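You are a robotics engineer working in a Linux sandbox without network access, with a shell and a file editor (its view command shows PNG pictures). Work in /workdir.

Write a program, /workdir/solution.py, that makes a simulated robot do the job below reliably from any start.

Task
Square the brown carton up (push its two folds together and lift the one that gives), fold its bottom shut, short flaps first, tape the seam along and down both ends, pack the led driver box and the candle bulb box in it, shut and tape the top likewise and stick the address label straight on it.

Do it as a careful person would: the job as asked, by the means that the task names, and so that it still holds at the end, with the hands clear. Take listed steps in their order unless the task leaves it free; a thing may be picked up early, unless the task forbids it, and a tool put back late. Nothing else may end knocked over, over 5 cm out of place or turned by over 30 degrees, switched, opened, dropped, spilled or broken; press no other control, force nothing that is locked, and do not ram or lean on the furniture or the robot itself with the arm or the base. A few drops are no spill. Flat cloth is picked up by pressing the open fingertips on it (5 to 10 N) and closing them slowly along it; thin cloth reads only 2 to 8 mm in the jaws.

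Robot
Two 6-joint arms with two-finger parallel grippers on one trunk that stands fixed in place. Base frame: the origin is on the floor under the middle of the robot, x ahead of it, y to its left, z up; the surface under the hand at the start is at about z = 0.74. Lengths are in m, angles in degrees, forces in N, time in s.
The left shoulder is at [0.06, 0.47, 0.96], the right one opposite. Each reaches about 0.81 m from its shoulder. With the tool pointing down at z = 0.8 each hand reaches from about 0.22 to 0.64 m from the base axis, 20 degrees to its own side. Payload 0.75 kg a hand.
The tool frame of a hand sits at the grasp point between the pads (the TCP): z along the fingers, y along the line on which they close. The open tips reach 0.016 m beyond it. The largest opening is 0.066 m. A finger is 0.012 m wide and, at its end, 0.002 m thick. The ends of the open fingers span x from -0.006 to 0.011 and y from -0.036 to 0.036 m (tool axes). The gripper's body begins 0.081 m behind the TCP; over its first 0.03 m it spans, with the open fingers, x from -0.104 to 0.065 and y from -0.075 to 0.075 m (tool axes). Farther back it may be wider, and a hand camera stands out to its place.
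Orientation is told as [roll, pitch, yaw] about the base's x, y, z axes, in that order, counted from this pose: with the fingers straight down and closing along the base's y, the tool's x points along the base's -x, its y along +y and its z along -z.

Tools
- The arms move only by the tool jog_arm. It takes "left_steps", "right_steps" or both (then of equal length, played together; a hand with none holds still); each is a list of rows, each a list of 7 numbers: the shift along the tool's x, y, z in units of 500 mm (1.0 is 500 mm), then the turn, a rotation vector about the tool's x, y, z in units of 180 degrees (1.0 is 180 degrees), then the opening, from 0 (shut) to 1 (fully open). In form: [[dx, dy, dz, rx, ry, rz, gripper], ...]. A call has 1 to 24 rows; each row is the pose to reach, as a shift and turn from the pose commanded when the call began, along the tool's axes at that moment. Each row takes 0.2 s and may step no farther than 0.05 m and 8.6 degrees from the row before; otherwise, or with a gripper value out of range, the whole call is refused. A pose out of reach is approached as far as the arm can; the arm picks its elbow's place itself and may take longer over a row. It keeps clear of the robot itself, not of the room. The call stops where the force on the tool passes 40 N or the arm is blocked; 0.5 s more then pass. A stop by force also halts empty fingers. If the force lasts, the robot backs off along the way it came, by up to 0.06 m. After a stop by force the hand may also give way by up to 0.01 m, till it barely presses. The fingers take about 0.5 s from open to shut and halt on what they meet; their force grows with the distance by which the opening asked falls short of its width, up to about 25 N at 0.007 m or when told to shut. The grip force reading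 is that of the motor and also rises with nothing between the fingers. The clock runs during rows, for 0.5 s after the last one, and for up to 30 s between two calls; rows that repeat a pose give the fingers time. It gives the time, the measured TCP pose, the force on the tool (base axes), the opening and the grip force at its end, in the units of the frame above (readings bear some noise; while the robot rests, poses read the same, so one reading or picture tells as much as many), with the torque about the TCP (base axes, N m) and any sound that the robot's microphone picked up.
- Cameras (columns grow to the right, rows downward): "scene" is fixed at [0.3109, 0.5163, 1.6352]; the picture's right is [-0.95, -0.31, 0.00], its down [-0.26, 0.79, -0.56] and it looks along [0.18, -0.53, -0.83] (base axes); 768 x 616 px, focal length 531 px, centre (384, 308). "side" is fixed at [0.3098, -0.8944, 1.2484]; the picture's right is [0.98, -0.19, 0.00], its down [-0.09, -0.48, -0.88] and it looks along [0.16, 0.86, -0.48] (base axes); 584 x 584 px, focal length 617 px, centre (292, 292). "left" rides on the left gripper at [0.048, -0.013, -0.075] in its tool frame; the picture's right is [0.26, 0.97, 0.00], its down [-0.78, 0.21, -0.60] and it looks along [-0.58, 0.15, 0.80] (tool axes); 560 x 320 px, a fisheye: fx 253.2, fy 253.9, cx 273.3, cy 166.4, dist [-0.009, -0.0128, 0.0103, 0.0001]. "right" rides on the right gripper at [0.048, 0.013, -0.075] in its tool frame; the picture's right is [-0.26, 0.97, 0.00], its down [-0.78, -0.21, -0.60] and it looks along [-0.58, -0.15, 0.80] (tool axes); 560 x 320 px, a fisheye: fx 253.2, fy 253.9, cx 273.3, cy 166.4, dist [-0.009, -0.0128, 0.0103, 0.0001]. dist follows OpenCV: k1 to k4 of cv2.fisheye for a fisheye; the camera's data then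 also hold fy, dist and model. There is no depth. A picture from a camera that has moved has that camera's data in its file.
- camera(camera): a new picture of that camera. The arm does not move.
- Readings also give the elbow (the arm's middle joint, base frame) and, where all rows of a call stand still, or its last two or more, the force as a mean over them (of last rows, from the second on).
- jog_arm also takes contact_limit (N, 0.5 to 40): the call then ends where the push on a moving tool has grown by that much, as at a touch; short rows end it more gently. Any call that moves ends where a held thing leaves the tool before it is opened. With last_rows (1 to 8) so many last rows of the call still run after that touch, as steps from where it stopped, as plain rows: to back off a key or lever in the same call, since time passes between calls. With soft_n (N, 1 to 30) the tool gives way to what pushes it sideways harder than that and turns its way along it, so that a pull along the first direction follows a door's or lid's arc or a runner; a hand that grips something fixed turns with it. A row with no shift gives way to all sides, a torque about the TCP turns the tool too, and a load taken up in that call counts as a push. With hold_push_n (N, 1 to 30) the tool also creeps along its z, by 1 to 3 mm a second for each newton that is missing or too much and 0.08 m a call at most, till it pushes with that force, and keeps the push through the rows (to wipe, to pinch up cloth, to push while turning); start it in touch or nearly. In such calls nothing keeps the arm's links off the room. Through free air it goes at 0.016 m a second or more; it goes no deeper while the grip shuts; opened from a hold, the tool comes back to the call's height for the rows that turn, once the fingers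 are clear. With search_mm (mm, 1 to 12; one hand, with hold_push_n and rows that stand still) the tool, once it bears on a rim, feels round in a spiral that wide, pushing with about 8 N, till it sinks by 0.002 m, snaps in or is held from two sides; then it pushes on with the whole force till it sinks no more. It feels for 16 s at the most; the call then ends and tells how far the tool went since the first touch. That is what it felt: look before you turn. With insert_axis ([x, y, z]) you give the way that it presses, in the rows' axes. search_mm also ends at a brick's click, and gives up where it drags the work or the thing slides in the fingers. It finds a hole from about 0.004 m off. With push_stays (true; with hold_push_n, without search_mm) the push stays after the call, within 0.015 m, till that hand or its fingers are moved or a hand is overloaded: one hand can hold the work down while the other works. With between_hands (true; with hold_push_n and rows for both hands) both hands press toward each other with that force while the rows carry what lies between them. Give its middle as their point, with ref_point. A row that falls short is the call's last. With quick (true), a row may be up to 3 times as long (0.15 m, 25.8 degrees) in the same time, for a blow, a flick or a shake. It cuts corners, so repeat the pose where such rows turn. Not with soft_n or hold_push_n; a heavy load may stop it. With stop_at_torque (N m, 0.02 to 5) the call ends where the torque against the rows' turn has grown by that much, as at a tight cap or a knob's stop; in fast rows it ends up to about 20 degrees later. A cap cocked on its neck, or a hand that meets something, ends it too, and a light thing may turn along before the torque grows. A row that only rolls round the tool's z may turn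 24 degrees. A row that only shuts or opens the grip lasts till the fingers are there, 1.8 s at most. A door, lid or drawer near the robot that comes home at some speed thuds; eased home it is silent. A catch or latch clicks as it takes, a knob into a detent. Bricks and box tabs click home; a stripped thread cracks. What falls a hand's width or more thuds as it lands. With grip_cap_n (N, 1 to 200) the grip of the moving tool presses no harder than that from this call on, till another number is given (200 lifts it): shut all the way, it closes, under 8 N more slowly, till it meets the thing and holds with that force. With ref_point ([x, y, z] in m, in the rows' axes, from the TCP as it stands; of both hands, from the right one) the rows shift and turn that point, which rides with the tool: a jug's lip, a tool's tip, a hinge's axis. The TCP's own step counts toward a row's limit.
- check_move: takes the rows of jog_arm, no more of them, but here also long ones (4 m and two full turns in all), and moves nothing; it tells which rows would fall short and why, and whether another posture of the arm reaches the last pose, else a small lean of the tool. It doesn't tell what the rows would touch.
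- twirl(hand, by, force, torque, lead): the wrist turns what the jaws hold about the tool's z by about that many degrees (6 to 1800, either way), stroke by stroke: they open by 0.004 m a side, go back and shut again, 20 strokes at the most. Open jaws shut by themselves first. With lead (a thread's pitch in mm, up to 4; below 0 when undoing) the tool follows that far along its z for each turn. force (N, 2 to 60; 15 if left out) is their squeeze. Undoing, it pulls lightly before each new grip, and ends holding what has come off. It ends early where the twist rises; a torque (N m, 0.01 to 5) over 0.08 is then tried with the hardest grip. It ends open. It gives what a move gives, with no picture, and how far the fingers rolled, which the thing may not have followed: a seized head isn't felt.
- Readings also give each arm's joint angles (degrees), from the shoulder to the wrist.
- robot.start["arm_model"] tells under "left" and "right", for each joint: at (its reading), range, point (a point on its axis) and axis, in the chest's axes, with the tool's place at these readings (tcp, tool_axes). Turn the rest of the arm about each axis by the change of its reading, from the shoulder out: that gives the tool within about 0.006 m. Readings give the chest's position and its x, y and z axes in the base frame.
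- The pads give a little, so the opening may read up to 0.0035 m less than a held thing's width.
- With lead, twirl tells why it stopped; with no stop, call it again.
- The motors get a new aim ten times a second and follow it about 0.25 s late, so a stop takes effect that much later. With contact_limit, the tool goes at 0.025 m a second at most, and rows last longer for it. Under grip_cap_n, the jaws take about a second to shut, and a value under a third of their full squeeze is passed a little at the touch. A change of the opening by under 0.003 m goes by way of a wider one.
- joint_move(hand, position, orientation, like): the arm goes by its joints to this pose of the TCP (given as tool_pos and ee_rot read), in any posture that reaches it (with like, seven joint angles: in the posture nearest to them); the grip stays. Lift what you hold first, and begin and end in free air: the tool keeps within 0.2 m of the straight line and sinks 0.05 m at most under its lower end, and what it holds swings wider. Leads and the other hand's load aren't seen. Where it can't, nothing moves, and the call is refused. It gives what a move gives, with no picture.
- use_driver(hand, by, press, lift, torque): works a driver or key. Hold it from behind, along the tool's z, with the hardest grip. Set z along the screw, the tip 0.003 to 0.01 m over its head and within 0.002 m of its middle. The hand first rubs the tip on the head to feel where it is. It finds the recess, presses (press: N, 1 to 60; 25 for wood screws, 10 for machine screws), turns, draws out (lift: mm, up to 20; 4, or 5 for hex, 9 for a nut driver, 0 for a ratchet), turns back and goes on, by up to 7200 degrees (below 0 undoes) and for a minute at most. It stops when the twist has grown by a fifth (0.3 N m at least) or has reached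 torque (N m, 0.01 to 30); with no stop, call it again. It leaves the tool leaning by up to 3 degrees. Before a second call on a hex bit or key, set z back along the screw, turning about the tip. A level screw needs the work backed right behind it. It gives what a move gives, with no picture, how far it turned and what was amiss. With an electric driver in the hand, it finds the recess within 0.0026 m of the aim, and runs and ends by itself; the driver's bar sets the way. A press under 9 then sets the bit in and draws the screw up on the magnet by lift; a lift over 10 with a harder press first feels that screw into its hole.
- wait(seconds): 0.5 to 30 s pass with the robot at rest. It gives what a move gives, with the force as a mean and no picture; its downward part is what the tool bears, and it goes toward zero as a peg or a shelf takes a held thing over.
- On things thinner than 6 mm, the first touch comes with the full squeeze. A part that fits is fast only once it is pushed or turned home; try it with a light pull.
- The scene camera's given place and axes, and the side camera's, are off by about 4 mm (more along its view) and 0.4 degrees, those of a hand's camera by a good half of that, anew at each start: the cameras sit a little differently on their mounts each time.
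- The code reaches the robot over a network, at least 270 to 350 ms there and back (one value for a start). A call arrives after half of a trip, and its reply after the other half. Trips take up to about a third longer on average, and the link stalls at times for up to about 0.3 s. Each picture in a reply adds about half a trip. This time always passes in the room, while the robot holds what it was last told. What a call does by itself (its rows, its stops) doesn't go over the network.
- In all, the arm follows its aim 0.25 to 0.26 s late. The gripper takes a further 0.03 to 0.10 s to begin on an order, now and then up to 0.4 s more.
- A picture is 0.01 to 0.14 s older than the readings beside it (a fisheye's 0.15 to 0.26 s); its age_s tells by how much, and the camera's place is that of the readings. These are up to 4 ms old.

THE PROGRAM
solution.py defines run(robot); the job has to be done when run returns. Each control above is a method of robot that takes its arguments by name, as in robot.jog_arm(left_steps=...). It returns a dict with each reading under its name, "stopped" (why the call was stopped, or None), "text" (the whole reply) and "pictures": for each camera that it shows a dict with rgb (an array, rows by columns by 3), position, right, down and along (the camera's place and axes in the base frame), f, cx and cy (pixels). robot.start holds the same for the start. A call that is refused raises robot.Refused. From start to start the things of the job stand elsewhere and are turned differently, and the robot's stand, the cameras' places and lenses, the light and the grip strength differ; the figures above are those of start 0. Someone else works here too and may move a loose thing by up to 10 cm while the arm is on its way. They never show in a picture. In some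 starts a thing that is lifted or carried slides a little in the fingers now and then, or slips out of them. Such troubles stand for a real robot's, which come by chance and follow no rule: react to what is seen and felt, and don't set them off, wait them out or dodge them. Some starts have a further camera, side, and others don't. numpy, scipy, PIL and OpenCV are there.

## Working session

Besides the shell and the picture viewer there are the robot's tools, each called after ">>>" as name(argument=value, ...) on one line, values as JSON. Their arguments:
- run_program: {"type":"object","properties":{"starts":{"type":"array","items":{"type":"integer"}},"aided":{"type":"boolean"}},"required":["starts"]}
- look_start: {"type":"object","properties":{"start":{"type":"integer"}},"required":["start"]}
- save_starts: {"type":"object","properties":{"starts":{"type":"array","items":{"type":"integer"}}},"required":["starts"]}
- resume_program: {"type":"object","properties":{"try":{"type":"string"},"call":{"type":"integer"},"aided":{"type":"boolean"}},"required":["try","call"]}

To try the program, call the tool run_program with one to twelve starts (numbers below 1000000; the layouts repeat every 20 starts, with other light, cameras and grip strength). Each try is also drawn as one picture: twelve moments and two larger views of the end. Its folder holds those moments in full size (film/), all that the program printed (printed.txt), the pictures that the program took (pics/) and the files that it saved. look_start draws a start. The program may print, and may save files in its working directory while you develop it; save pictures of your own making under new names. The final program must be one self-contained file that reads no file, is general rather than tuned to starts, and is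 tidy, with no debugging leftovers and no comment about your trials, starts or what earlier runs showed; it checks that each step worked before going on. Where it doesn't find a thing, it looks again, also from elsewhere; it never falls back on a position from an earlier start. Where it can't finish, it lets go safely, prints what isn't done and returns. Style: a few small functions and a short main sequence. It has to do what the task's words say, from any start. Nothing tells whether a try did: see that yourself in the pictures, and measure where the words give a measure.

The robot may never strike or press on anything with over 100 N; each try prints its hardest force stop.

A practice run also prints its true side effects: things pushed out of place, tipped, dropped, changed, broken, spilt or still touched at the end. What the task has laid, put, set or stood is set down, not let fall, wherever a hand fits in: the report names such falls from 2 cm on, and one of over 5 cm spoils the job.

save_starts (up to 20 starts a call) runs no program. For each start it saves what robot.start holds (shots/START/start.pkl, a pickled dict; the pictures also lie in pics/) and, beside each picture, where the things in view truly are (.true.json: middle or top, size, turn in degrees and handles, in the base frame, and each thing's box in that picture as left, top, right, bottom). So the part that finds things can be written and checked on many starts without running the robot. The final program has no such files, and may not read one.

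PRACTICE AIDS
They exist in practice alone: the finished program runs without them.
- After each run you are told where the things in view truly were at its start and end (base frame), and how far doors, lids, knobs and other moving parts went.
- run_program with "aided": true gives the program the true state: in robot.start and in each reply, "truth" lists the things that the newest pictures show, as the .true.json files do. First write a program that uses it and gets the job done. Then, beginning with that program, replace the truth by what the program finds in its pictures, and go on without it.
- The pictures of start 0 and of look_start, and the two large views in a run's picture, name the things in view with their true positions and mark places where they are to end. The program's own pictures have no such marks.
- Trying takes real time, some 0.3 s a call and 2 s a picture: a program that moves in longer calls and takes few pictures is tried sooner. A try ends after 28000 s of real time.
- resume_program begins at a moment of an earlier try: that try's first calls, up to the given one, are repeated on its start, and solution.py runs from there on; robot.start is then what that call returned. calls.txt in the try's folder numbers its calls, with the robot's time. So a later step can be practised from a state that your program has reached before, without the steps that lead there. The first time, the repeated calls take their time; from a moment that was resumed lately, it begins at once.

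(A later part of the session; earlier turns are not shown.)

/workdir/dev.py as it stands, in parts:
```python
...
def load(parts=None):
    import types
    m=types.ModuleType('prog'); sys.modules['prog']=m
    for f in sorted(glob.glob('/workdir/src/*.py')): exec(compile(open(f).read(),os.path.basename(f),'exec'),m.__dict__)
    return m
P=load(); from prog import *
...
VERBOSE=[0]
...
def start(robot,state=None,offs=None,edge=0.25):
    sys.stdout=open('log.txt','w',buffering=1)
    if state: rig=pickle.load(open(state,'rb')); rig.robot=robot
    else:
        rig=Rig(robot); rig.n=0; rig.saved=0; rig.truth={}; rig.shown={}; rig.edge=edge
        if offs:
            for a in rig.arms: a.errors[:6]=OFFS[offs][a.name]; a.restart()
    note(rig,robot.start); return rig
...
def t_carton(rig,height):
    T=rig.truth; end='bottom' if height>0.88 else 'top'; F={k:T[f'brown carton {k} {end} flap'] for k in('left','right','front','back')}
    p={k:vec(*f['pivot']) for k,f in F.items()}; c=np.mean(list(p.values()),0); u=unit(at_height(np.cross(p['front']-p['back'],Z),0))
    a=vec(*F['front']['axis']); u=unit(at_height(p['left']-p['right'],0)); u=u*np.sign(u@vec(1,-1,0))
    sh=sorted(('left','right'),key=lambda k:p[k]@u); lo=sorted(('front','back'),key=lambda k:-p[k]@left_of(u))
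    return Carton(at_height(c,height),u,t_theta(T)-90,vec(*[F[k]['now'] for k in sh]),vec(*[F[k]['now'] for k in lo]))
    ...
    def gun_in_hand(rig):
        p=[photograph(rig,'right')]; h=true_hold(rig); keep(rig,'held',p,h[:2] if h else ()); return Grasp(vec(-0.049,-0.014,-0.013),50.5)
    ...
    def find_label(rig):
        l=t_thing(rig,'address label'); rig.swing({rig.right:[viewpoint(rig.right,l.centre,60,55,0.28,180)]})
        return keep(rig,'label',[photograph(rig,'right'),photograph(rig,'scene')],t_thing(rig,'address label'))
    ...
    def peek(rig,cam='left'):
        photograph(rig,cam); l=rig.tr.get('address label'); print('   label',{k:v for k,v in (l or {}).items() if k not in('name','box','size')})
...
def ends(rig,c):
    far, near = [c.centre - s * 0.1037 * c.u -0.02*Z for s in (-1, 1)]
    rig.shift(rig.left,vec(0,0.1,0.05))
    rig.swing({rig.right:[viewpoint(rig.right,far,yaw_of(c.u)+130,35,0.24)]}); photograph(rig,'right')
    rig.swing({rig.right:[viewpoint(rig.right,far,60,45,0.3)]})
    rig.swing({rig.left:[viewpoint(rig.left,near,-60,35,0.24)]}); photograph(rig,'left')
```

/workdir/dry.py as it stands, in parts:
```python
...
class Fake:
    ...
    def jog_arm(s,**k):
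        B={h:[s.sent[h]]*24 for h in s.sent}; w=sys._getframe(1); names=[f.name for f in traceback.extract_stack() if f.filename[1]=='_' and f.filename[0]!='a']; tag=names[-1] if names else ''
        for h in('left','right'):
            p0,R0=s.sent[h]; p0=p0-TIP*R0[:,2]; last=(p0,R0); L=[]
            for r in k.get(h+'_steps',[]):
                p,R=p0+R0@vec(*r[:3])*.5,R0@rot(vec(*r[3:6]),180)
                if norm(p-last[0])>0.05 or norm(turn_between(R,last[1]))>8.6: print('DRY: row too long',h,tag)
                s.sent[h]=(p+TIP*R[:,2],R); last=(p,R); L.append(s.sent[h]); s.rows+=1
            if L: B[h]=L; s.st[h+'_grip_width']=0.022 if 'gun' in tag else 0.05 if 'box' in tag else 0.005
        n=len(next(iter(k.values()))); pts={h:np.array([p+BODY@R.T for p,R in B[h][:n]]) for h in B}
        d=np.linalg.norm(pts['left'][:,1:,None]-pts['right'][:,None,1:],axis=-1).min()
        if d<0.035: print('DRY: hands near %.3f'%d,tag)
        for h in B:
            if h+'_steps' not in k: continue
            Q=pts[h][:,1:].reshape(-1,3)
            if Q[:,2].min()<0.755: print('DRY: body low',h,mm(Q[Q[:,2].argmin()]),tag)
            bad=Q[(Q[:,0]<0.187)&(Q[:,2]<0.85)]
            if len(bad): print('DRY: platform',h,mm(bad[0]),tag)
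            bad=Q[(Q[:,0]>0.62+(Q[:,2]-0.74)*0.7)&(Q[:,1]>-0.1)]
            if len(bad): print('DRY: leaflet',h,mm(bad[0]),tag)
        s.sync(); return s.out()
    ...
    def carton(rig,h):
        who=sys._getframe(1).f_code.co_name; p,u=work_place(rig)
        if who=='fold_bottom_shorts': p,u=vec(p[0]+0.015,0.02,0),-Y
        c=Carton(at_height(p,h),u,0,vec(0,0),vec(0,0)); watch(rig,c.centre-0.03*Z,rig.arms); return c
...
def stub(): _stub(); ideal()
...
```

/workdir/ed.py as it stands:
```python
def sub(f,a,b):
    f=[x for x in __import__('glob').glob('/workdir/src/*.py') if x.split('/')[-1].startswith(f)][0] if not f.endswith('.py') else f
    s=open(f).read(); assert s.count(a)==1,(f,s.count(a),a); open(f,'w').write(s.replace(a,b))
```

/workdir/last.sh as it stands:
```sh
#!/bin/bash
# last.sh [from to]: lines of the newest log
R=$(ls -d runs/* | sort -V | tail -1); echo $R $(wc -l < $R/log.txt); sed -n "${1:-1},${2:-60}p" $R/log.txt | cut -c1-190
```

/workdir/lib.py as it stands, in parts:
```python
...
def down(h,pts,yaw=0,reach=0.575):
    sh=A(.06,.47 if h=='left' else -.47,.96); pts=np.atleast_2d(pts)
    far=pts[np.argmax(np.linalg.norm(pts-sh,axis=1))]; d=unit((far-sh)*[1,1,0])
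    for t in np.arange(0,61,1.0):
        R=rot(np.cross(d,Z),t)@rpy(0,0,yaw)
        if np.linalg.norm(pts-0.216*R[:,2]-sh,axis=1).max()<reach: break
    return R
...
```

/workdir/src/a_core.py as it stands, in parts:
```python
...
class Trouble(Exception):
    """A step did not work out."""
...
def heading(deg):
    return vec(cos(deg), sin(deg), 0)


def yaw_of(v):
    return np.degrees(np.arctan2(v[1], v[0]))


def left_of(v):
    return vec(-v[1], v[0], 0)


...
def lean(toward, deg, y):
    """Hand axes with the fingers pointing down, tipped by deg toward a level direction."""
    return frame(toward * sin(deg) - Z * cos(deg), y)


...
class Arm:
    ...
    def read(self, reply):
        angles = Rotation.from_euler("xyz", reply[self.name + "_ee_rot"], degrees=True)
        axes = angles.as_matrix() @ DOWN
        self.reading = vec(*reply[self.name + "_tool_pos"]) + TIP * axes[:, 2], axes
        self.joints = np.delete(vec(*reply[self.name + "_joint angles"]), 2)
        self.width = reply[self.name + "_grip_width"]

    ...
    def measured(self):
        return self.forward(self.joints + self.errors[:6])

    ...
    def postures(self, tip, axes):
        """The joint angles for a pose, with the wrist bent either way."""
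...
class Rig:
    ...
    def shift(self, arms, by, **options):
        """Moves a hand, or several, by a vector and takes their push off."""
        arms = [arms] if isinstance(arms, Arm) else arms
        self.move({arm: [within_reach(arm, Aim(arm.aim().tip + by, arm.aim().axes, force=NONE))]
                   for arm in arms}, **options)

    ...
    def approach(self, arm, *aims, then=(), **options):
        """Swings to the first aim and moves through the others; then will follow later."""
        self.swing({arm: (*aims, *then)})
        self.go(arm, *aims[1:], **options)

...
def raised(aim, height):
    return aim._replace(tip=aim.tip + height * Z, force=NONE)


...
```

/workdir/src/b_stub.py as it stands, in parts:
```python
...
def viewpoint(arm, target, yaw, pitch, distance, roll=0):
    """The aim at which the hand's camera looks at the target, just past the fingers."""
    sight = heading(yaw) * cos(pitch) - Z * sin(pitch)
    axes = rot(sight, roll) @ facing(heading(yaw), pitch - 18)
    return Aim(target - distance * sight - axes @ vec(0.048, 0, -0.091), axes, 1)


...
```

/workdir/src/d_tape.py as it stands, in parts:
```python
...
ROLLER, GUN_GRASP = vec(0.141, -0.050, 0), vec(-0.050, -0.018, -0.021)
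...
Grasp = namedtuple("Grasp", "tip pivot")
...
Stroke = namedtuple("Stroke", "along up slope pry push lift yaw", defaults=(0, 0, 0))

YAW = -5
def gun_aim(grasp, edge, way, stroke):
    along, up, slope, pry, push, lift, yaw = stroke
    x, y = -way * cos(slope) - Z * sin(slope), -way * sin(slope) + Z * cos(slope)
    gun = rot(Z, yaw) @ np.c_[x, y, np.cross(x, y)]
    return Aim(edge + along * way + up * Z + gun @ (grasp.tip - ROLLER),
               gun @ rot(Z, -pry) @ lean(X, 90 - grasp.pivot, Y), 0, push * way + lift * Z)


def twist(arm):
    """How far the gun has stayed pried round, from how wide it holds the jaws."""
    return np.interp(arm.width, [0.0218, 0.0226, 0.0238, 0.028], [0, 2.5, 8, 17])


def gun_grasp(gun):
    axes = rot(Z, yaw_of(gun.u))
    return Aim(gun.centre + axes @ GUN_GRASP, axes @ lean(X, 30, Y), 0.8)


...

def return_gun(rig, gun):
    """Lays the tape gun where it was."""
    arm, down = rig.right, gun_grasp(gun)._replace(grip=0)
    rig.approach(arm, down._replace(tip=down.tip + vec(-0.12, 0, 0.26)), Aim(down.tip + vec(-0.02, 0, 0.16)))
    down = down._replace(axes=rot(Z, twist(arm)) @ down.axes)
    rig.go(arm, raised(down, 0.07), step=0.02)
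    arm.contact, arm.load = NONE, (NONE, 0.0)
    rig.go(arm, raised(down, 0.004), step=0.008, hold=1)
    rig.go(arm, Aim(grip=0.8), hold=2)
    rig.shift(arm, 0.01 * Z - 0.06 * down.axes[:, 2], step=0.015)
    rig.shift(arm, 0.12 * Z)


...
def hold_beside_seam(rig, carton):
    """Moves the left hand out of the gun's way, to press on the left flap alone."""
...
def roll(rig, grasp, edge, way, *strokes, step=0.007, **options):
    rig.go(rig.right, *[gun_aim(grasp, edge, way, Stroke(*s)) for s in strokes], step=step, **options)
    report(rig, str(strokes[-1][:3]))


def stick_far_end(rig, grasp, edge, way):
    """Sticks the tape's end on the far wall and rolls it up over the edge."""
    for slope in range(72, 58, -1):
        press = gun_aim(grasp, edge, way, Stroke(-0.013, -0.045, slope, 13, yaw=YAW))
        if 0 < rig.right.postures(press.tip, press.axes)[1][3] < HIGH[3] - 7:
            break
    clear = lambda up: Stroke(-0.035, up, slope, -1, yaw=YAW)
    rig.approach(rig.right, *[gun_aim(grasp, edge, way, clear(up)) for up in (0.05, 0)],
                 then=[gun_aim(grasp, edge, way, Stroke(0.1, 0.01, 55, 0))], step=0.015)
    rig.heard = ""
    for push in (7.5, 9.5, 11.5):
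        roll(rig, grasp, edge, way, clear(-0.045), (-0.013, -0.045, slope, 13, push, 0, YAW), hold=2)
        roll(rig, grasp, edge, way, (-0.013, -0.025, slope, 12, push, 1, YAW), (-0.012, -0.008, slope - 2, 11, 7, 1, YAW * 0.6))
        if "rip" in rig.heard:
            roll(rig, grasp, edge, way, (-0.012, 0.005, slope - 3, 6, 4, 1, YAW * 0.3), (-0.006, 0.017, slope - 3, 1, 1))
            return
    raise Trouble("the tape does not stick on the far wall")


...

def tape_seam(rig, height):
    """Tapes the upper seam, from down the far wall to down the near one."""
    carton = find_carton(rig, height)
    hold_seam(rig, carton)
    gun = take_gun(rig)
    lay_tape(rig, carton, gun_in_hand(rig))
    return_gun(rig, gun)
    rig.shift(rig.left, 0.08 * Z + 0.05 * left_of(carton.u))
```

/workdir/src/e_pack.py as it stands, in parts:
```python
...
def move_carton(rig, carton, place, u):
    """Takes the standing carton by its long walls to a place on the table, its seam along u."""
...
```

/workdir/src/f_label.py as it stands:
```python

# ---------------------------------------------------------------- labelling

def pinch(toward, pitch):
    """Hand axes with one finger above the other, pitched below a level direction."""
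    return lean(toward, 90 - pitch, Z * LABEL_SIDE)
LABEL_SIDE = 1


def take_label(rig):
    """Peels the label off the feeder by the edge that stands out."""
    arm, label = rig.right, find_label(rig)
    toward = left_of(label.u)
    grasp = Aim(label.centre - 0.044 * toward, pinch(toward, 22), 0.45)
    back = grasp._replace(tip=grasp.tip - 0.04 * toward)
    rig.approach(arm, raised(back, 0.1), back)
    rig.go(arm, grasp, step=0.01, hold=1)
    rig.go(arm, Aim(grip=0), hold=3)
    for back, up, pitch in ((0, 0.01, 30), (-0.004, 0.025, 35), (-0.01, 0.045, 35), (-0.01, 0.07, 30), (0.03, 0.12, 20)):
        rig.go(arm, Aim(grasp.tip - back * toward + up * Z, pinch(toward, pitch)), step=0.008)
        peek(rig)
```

View /workdir/v/a.png

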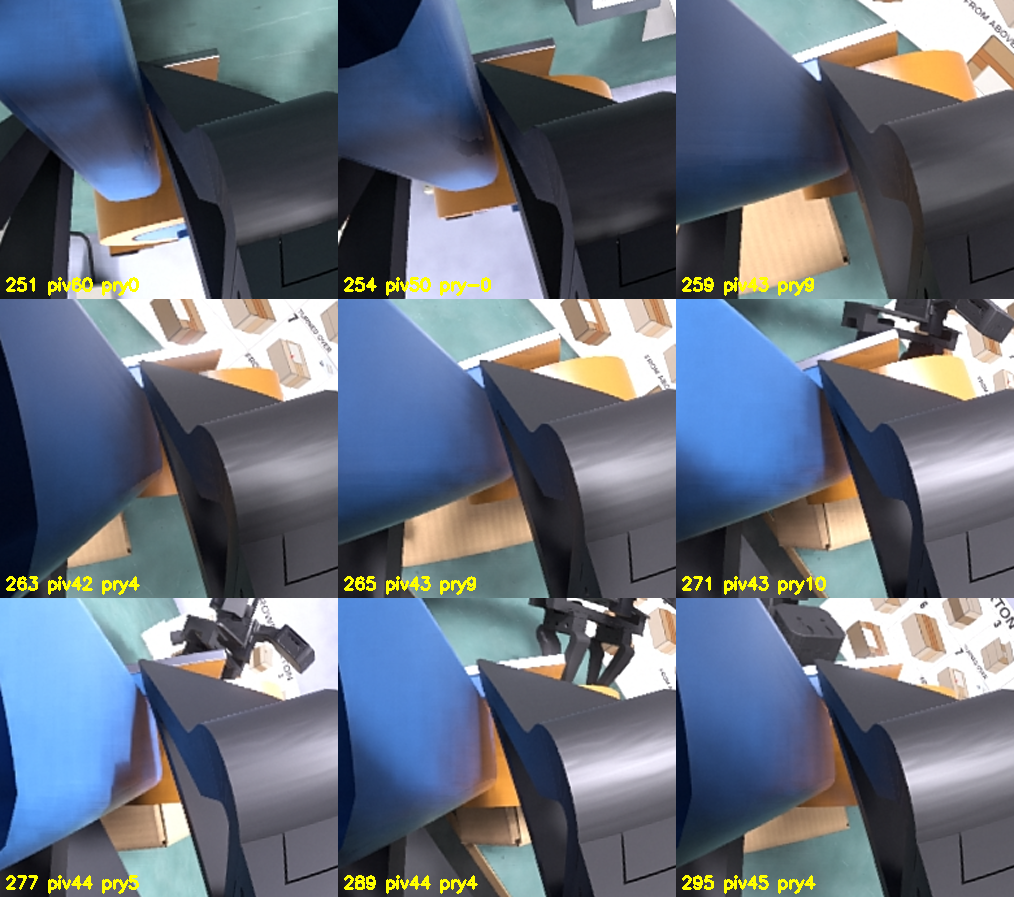

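```bash
cd /workdir && python3 - <<'E'
from ed import sub
s=open('src/d_tape.py').read()
a=s.index('def twist'); b=s.index('def gun_grasp')
s=s[:a]+'''def felt_pry(arm, grasp, edge, way):
    """How far the gun is pried round in the jaws, given that its roller is on the near wall."""
    def gap(pry):
        tip, axes = arm.measured()
        roller = tip + axes @ lean(X, 90 - grasp.pivot, Y).T @ rot(Z, pry) @ (ROLLER - grasp.tip)
        return abs((roller - edge) @ way - 0.012)
    return min(range(-15, 9), key=gap)


'''+s[b:]
s=s.replace('YAW = -5\n','').replace('YAW * 0.6','-3').replace('YAW * 0.3','-1').replace('YAW','-5')
a=s.index('def stick_far_end'); b=s.index('def tape_seam')
s=s[:a]+'''def stick_far_end(rig, grasp, edge, way, push):
    """Sticks the tape's end on the far wall and rolls it up over the edge; tells whether tape ran."""
    for slope in range(72, 56, -1):
        press = gun_aim(grasp, edge, way, Stroke(-0.013, -0.045, slope, 12, yaw=-5))
        if 0 < rig.right.postures(press.tip, press.axes)[1][3] < HIGH[3] - 7:
            break
    clear = lambda up: Stroke(-0.032, up, slope, -1, yaw=-5)
    rig.approach(rig.right, *[gun_aim(grasp, edge, way, clear(up)) for up in (0.05, 0)],
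                 then=[gun_aim(grasp, edge, way, Stroke(0.1, 0.01, 55, 0))], step=0.015)
    rig.heard = ""
    roll(rig, grasp, edge, way, clear(-0.045), (-0.013, -0.045, slope, 12, push, 0, -5), hold=2)
    roll(rig, grasp, edge, way, (-0.013, -0.025, slope, 12, push, 1, -5), (-0.012, -0.008, slope - 2, 11, 7, 1, -3),
         (-0.012, 0.005, slope - 3, 6, 4, 1, -1), (-0.006, 0.019, slope - 3, 2, 1))
    return "rip" in rig.heard


def finish_near_end(rig, grasp, edge, way):
    """Rolls the tape down the near wall and cuts it by tipping the blade in; returns the gun's pry."""
    def press(up, slope, push, **options):
        roll(rig, grasp, edge, way, (0.012, up, slope, felt_pry(rig.right, grasp, edge, way), -push), **options)

    roll(rig, grasp, edge, way, (0.008, 0.016, 38, 2), (0.026, 0.002, 30, 2), (0.026, -0.022, 24, 2))
    roll(rig, grasp, edge, way, (0.008, -0.022, 24, 1, -2.5), hold=1)
    for up in (-0.02, -0.035, -0.05):
        press(up, 24, 6.5, hold=1)
    rig.heard = ""
    for up, slope in product((-0.049, -0.058), range(40, 61, 4)):
        press(up, slope, 3.5, turn=3, hold=1)
        if "snap" in rig.heard:
            break
    pry = felt_pry(rig.right, grasp, edge, way)
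    roll(rig, grasp, edge, way, (0.035, -0.04, 52, pry), (0.035, 0.04, 54, pry), (0, 0.06, 56, pry),
         (-0.1, 0.08, 60, pry), step=0.015)
    return pry


def lay_tape(rig, carton):
    """Runs the gun up the far wall, along the seam and down the near wall; returns its pry."""
    way = -carton.u
    far, near = [carton.centre + s * 0.1037 * way + 0.0037 * Z for s in (-1, 1)]
    rig.ref = far, way
    for pivot, push in ((45, 7.5), (45, 10), (55, 9), (37, 9)):
        grasp = Grasp(vec(-0.049, -0.014, -0.013), pivot)
        if stick_far_end(rig, grasp, far, way, push):
            break
    else:
        raise Trouble("the tape does not stick on the far wall")
    roll(rig, grasp, far, way, (0.006, 0.016, 62, 2, 1), (0.012, 0.011, 61, 6, 1.5, -6), (0.09, 0.011, 58, 9, 1.5, -7),
         step=0.01)
    hold_beside_seam(rig, carton)
    rig.ref = near, way
    roll(rig, grasp, near, way, (-0.06, 0.011, 50, 10, 1.5, -6), (-0.01, 0.011, 44, 9, 1, -5), step=0.01)
    return finish_near_end(rig, Grasp(grasp.tip - 0.003 * X, grasp.pivot + 3), near, way)


'''+s[b:]
s=s.replace('''    lay_tape(rig, carton, gun_in_hand(rig))
    return_gun(rig, gun)''','''    return_gun(rig, gun, lay_tape(rig, carton))''').replace('def return_gun(rig, gun):','def return_gun(rig, gun, pry):').replace('rot(Z, twist(arm))','rot(Z, -0.7 * pry)')
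open('src/d_tape.py','w').write(s)
open('src/f_label.py','w').write('''

# ---------------------------------------------------------------- labelling

def pinch(toward, pitch):
    """Hand axes with one finger above the other, pitched below a level direction, the camera on the left."""
    return lean(toward, 90 - pitch, Z)


def take_label(rig):
    """Peels the label off the feeder by the end that stands out; returns its angle to the fingers."""
    arm, label = rig.right, find_label(rig)
    along = left_of(label.u)
    toward = heading(np.clip(yaw_of(along), -14, 40))
    grasp = Aim(label.centre - 0.044 * along - 0.003 * Z, pinch(toward, 24), 0.45)
    back = grasp._replace(tip=grasp.tip - 0.035 * toward)
    rig.approach(arm, raised(back, 0.1), back)
    rig.go(arm, grasp, step=0.01, hold=1)
    rig.go(arm, Aim(grip=0), hold=3)
    if arm.width > 0.003:
        raise Trouble("the jaws caught the feeder")
    peel = ((0, 0.013, 30), (0.004, 0.028, 35), (0.01, 0.048, 35), (0.008, 0.073, 30), (-0.03, 0.13, 20))
    rig.go(arm, *[Aim(grasp.tip + on * along + up * Z, pinch(toward, pitch)) for on, up, pitch in peel], step=0.008)
    return yaw_of(along) - yaw_of(toward)


def dab(carton, along, grip, force=0.0, up=0.0):
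    """The left fingertips on the carton's top, so far along the seam and astride it."""
    return Aim(carton.centre + along * carton.u + (0.005 + up) * Z, lean(-carton.u, 12, left_of(carton.u)), grip, -force * Z)


def stick_label(rig, carton, angle):
    """Lays the label on the carton from its far end, and presses it down."""
    u, top = carton.u, carton.centre + 0.0037 * Z
    toward = rot(Z, -angle) @ u
    swing = lambda slope, pitch: Aim(top + 0.057 * u + 0.101 * (Z * sin(slope) - u * cos(slope)), pinch(toward, pitch), 0)
    rig.approach(rig.right, raised(swing(35, 20), 0.07), raised(swing(35, 20), 0.02), then=[swing(4, 24)])
    peek(rig)
    for slope in (35, 25, 15, 8, 4):
        rig.go(rig.right, swing(slope, np.interp(slope, [4, 35], [24, 20])), step=0.006, hold=1)
        peek(rig)
    rig.approach(rig.left, dab(carton, 0.015, 0.6, up=0.08), dab(carton, 0.015, 0.6, up=0.01))
    rig.go(rig.left, dab(carton, 0.015, 0.6, 8), hold=1)
    peek(rig, "scene")
    rig.go(rig.right, Aim(rig.right.aim().tip + 0.003 * Z, grip=0.1), hold=2)
    rig.shift(rig.right, -0.04 * toward + 0.002 * Z, step=0.006)
    peek(rig, "scene")
    rig.shift(rig.right, -0.04 * toward + 0.08 * Z - 0.08 * left_of(u))
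''')
E
cat > exp.py <<'E'
def main(robot):
    stub(); rig=start(robot,'/workdir/runs/075_start10/state_254.pkl'); VERBOSE[0]=0
    c=pickle.load(open('/workdir/runs/074_start10/look_239_carton.pkl','rb'))['true']
    gun=Thing(vec(0.66,-0.469,0.769),heading(-3))
    return_gun(rig,gun,lay_tape(rig,c))
    rig.shift(rig.left, 0.08 * Z + 0.05 * left_of(c.u))
    c=P.find_carton(rig,UPRIGHT); ends(rig,c)
    move_carton(rig,c,vec(0.35,0.12,TABLE),heading(25))
    c=t_carton(rig,UPRIGHT) if 'DRY' not in globals() else c._replace(centre=vec(0.35,0.12,UPRIGHT),u=heading(25))
    rig.swing({rig.left:[viewpoint(rig.left,c.centre+0.02*Z,-65,25,0.27)]})
    a=take_label(rig); VERBOSE[0]=1
    stick_label(rig,c,a)
    rig.shift(rig.left,0.1*Z); rig.swing({rig.left:[viewpoint(rig.left,c.centre,-65,35,0.22)]}); P.peek(rig)
E
python3 dry.py v
```

```text
  swing stick_far_end r[57, 18, 73, 156, -44, -2]
DRY: ['stick_far_end', 'roll'] right q4 29 margin 7 stretch 0.497 [57, 19, 81, 152, -35, 4] [55, 20, 86, 168, -29, 0]
DRY: ['stick_far_end', 'roll'] right q4 29 margin 6 stretch 0.493 [55, 20, 86, 168, -29, 0] [60, 16, 82, 155, -36, 0]
  swing return_gun r[-2, -6, 109, -1, 47, 2]
  swing carton l[35, -11, 137, 84, 34, 73] r[35, -11, 137, 84, 34, 73]
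  swing main r[13, 41, 90, 77, 79, 50]
  swing main r[31, -5, 140, 119, 30, 44]
DRY: platform left [186 232 848] 
  swing main l[77, 8, 164, -163, 66, -2]
DRY: platform left [123 247 812] move_carton
  swing move_carton l[23, 39, 81, 70, 90, -103] r[47, 3, 145, 149, 44, -145]
DRY: ['move_carton'] right q4 57 margin 5 stretch 0.556 [49, 36, 133, 159, 63, -157] [39, 65, 58, 80, 74, -101]
DRY: ['move_carton'] right q4 74 margin 5 stretch 0.556 [39, 65, 58, 80, 74, -101] [36, 64, 61, 79, 76, -103]
DRY: ['move_carton'] right q4 76 margin 6 stretch 0.551 [36, 64, 61, 79, 76, -103] [33, 46, 64, 75, 82, -90]
  swing <module> l[5, 10, 166, 119, 81, 3]
  swing take_label r[4, 27, 68, 14, 76, -58]
  swing take_label r[26, 15, 127, -144, 32, -113] Traceback (most recent call last):
  File "/workdir/dry.py", line 78, in <module>
    try: DRY=1; exec(src,globals()); main(F); err='ok'
                                     ~~~~^^^
  File "<string>", line 11, in main
  File "f_label.py", line 21, in take_label
prog.Trouble: the jaws caught the feeder
 736 rows
```

```bash
cd /workdir && python3 - <<'E'
from ed import sub
sub('dry.py',"else 0.005","else 0.0 if 'label' in tag else 0.005")
sub('dev.py',"viewpoint(rig.left,near,-60,35,0.24)","viewpoint(rig.left,near,-65,52,0.27)")
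sub('exp.py',"c.centre+0.02*Z,-65,25,0.27","c.centre+0.02*Z,-75,35,0.22")
E
python3 dry.py v | tail -12
```

```text
  swing main l[65, -22, 153, 179, 6, 1]
  swing move_carton l[23, 39, 81, 70, 90, -103] r[47, 3, 145, 149, 44, -145]
DRY: ['move_carton'] right q4 57 margin 5 stretch 0.556 [49, 36, 133, 159, 63, -157] [39, 65, 58, 80, 74, -101]
DRY: ['move_carton'] right q4 74 margin 5 stretch 0.556 [39, 65, 58, 80, 74, -101] [36, 64, 61, 79, 76, -103]
DRY: ['move_carton'] right q4 76 margin 6 stretch 0.551 [36, 64, 61, 79, 76, -103] [33, 46, 64, 75, 82, -90]
  swing <module> l[13, 6, 150, 108, 63, 25]
  swing take_label r[4, 27, 68, 14, 76, -58]
  swing take_label r[26, 15, 127, -144, 32, -113]
  swing stick_label r[80, 36, 77, 98, -51, 14]
  swing stick_label l[43, 25, 78, 11, 82, 66]
DRY: platform right [186 6 848] stick_label
  swing <module> l[23, 7, 159, 134, 63, 11] ok 877 rows
```

>>> resume_program(try="075_start10", call=254, aided=true)

```text
start 10: the program ran to its end; ended at 834 s after 82 calls; force stops 0; side effects: none; picture: runs/076_start10/film.png
truly, at the start (base frame, m): brown carton middle [0.378, 0.083, 0.742], turned 9.0 degrees; led driver box middle [0.314, -0.302, 0.76], turned 55.0 degrees; brown carton inside top [0.385, 0.039, 0.813], turned 9.0 degrees; candle bulb box middle [0.453, -0.313, 0.76], turned 69.0 degrees; address label middle [0.622, -0.304, 0.815], turned -84.0 degrees; brown carton left bottom flap middle [0.362, -0.003, 0.748], turned to 0.0 degrees (shut 90.0, open 0.0); brown carton left wall middle [0.348, 0.078, 0.748], turned to 2.0 degrees (shut 90.0, open 0.0); brown carton front bottom flap middle [0.392, -0.002, 0.742], turned to 0.0 degrees (shut 90.0, open 0.0); brown carton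 left top flap middle [0.335, 0.16, 0.748], turned to 0.0 degrees (shut 90.0, open 0.0); brown carton front top flap middle [0.364, 0.168, 0.742], turned to 0.0 degrees (shut 90.0, open 0.0); label feeder middle [0.648, -0.301, 0.777], turned -84.0 degrees; brown carton back wall middle [0.516, 0.106, 0.751], turned to 178.0 degrees (shut 90.0, open 0.0); brown carton back bottom flap middle [0.53, 0.021, 0.751], turned to 0.0 degrees (shut 90.0, open 0.0); brown carton back top flap middle [0.502, 0.191, 0.751], turned to 0.0 degrees (shut 90.0, open 0.0); brown carton right bottom flap middle [0.559, 0.03, 0.744], turned to -0.0 degrees (shut 90.0, open 0.0); brown carton right top flap middle [0.532, 0.192, 0.744], turned to -0.0 degrees (shut 90.0, open 0.0)
truly, at the end (base frame, m): brown carton middle [0.38, 0.058, 0.792], turned -157.0 degrees; address label middle [0.347, 0.118, 0.845], turned -67.0 degrees; brown carton back top flap middle [0.332, 0.155, 0.843], turned to 90.2 degrees (shut 90.0, open 0.0); brown carton back wall middle [0.317, 0.187, 0.792], turned to 92.8 degrees (shut 90.0, open 0.0); brown carton right top flap middle [0.287, 0.098, 0.838], turned to 92.2 degrees (shut 90.0, open 0.0); brown carton left top flap middle [0.41, 0.148, 0.839], turned to 89.9 degrees (shut 90.0, open 0.0); brown carton front top flap middle [0.366, 0.091, 0.843], turned to 90.2 degrees (shut 90.0, open 0.0); brown carton right wall middle [0.255, 0.083, 0.792], turned to 87.2 degrees (shut 90.0, open 0.0); brown carton back bottom flap middle [0.332, 0.155, 0.742], turned to 90.0 degrees (shut 90.0, open 0.0); brown carton left wall middle [0.442, 0.163, 0.792], turned to 87.2 degrees (shut 90.0, open 0.0); brown carton front bottom flap middle [0.366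, 0.091, 0.742], turned to 90.0 degrees (shut 90.0, open 0.0)
truly, parts that move: brown carton left bottom flap turns from 90 (shut) to 0 (open) degrees: 0 at the start, 0 to 0 on the way, 0 at the end; brown carton left wall turns from 90 (shut) to 0 (open) degrees: 2 at the start, 2 to 87.2 on the way, 87.2 at the end; brown carton front bottom flap turns from 90 (shut) to 0 (open) degrees: 0 at the start, 0 to 90.2 on the way, 90 at the end; brown carton left top flap turns from 90 (shut) to 0 (open) degrees: 0 at the start, 0 to 90.2 on the way, 89.9 at the end; brown carton front top flap turns from 90 (shut) to 0 (open) degrees: 0 at the start, 0 to 90.4 on the way, 90.2 at the end; brown carton back wall turns from 90 (shut) to 0 (open) degrees: 178 at the start, 92.8 to 178 on the way, 92.8 at the end; brown carton back bottom flap turns from 90 (shut) to 0 (open) degrees: 0 at the start, 0 to 90 on the way, 90 at the end; brown carton back top flap turns from 90 (shut) to 0 (open) degrees: 0 at the start, 0 to 90.4 on the way, 90.2 at the end
```

```bash
cd /workdir && ./last.sh 1 90 | grep -v -E "swing|let_go|pick_box" | sed 's/c\[.*rt9.//'; python3 - <<'E'
import glob,cv2,numpy as np
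R=sorted(glob.glob('runs/*'))[-1]; F=sorted(glob.glob(R+'/pics/*left.png')); G=sorted(glob.glob(R+'/pics/*right.png'))
I=[cv2.resize(cv2.imread(f)[0:220,130:430],None,fx=1.2,fy=1.2) for f in [G[-2],F[-8],F[-7],F[-5],F[-2],F[-1]]]
cv2.imwrite('v/a.png',np.vstack([np.hstack(I[:3]),np.hstack(I[3:])]))
E
```

```text
runs/076_start10 45
  >> 258 heard: rip
[258] (-0.013, -0.045, 66) R[432 6 991] e[8 -4 1] w24.6  piv40 pry9.6 al69 roller[-14 -19 -45] tip[-48 -16 -12]
  >> 259 heard: rip
[259] (-0.006, 0.019, 63) R[401 18 1047] e[-5 4 -5] w21.8 piv39 pry2.1 al64 roller[2 -21 11] tip[-52 -15 -13]
[260] (0.09, 0.011, 58) R[306 65 1038] e[0 1 0] w23.8 piv40 pry7.9 al58 roller[87 -19 9] tip[-52 -16 -14]
  >> 265 heard: snap, rip, rip, rip
[265] (-0.01, 0.011, 44) R[169 131 1015] e[-3 0 -1] w24.2 piv40 pry9.3 al43 roller[-12 -15 10] tip[-52 -15 -13]
[266] (0.026, -0.022, 24) R[96 169 939] e[0 0 2] w22.6 piv43 pry4.4 al23 roller[24 -13 -18] tip[-52 -14 -16]
  >> 267 heard: rip
[267] (0.008, -0.022, 24) R[103 161 934] e[-9 0 -2] w22.6 piv44 pry4.0 al22 roller[12 -8 -22] tip[-53 -12 -17]
[268] (0.012, -0.02, 24) R[105 161 939] e[-3 -1 0] w22.6 piv44 pry3.6 al24 roller[14 -7 -23] tip[-53 -13 -17]
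  >> 269 heard: rip
[269] (0.012, -0.035, 24) R[106 161 924] e[-3 -1 1] w22.6 piv44 pry3.8 al24 roller[12 -7 -36] tip[-53 -13 -17]
  >> 270 heard: rip
[270] (0.012, -0.05, 24) R[107 161 909] e[-1 -2 1] w22.6 piv44 pry4.2 al24 roller[12 -6 -52] tip[-53 -13 -17]
  >> 271 heard: snap, rip
[271] (0.012, -0.049, 40) R[140 144 945] e[-1 -2 -5] w22.6 piv44 pry3.8 al41 roller[13 -5 -57] tip[-53 -13 -17]
  >> 272 heard: snap
[272] (-0.1, 0.08, 60) R[297 70 1106] e[2 1 -6] w22.6 piv44 pry3.9 al61 roller[-99 -10 72] tip[-52 -13 -17]
[286] look carton [351 27 844] -26 -3.0 [92. 90.] [90. 90.]
[304] look label [622 -304 815] -84
[314] stick_label R[322 113 923] e[-3 0 -2]
   label {'centre': [0.354, 0.124, 0.897], 'yaw': -67.0, 'tilt': 34, 'foot_top_z': [0.867, 0.927]}
[316] stick_label R[322 113 903] e[-4 1 -2]
   label {'centre': [0.354, 0.124, 0.877], 'yaw': -67.0, 'tilt': 35, 'foot_top_z': [0.847, 0.907]}
[318] stick_label R[317 108 886] e[-1 -1 -4]
   label {'centre': [0.353, 0.121, 0.867], 'yaw': -67.0, 'tilt': 25, 'foot_top_z': [0.845, 0.89]}
[320] stick_label R[311 106 872] e[-1 -1 -2]
   label {'centre': [0.35, 0.119, 0.86], 'yaw': -67.0, 'tilt': 16, 'foot_top_z': [0.845, 0.876]}
[322] stick_label R[309 104 858] e[-1 -2 -4] 
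   label {'centre': [0.348, 0.118, 0.854], 'yaw': -67.0, 'tilt': 1, 'foot_top_z': [0.845, 0.863]}
[324] stick_label R[309 104 856] e[0 -1 2] 
   label {'centre': [0.348, 0.118, 0.852], 'yaw': -67.0, 'tilt': 1, 'foot_top_z': [0.845, 0.86]}
[327] stick_label L[362 128 858] e[-1 0 0]
[328] stick_label L[361 129 847] e[-2 1 -2] R[309 104 855] e[0 -1 1]
   label {'centre': [0.348, 0.119, 0.852], 'yaw': -67.0, 'tilt': 0, 'foot_top_z': [0.845, 0.86]}
[330] stick_label L[360 129 846] e[-3 1 -2] R[309 105 856] e[-1 0 -1]
[331] stick_label R[289 82 864] e[16 -7 5]
   label {'centre': [0.347, 0.118, 0.846], 'yaw': -67.0, 'tilt': 0, 'foot_top_z': [0.845, 0.847]}
[333] stick_label L[361 129 847] e[-2 1 -1] R[268 0 936] e[1 0 -3]
[334]  L[363 130 950] e[0 2 2] R[268 -2 936] e[1 -2 -3]
   label {'centre': [0.347, 0.118, 0.845], 'yaw': -67.0, 'tilt': 0, 'foot_top_z': [0.845, 0.846]}
```

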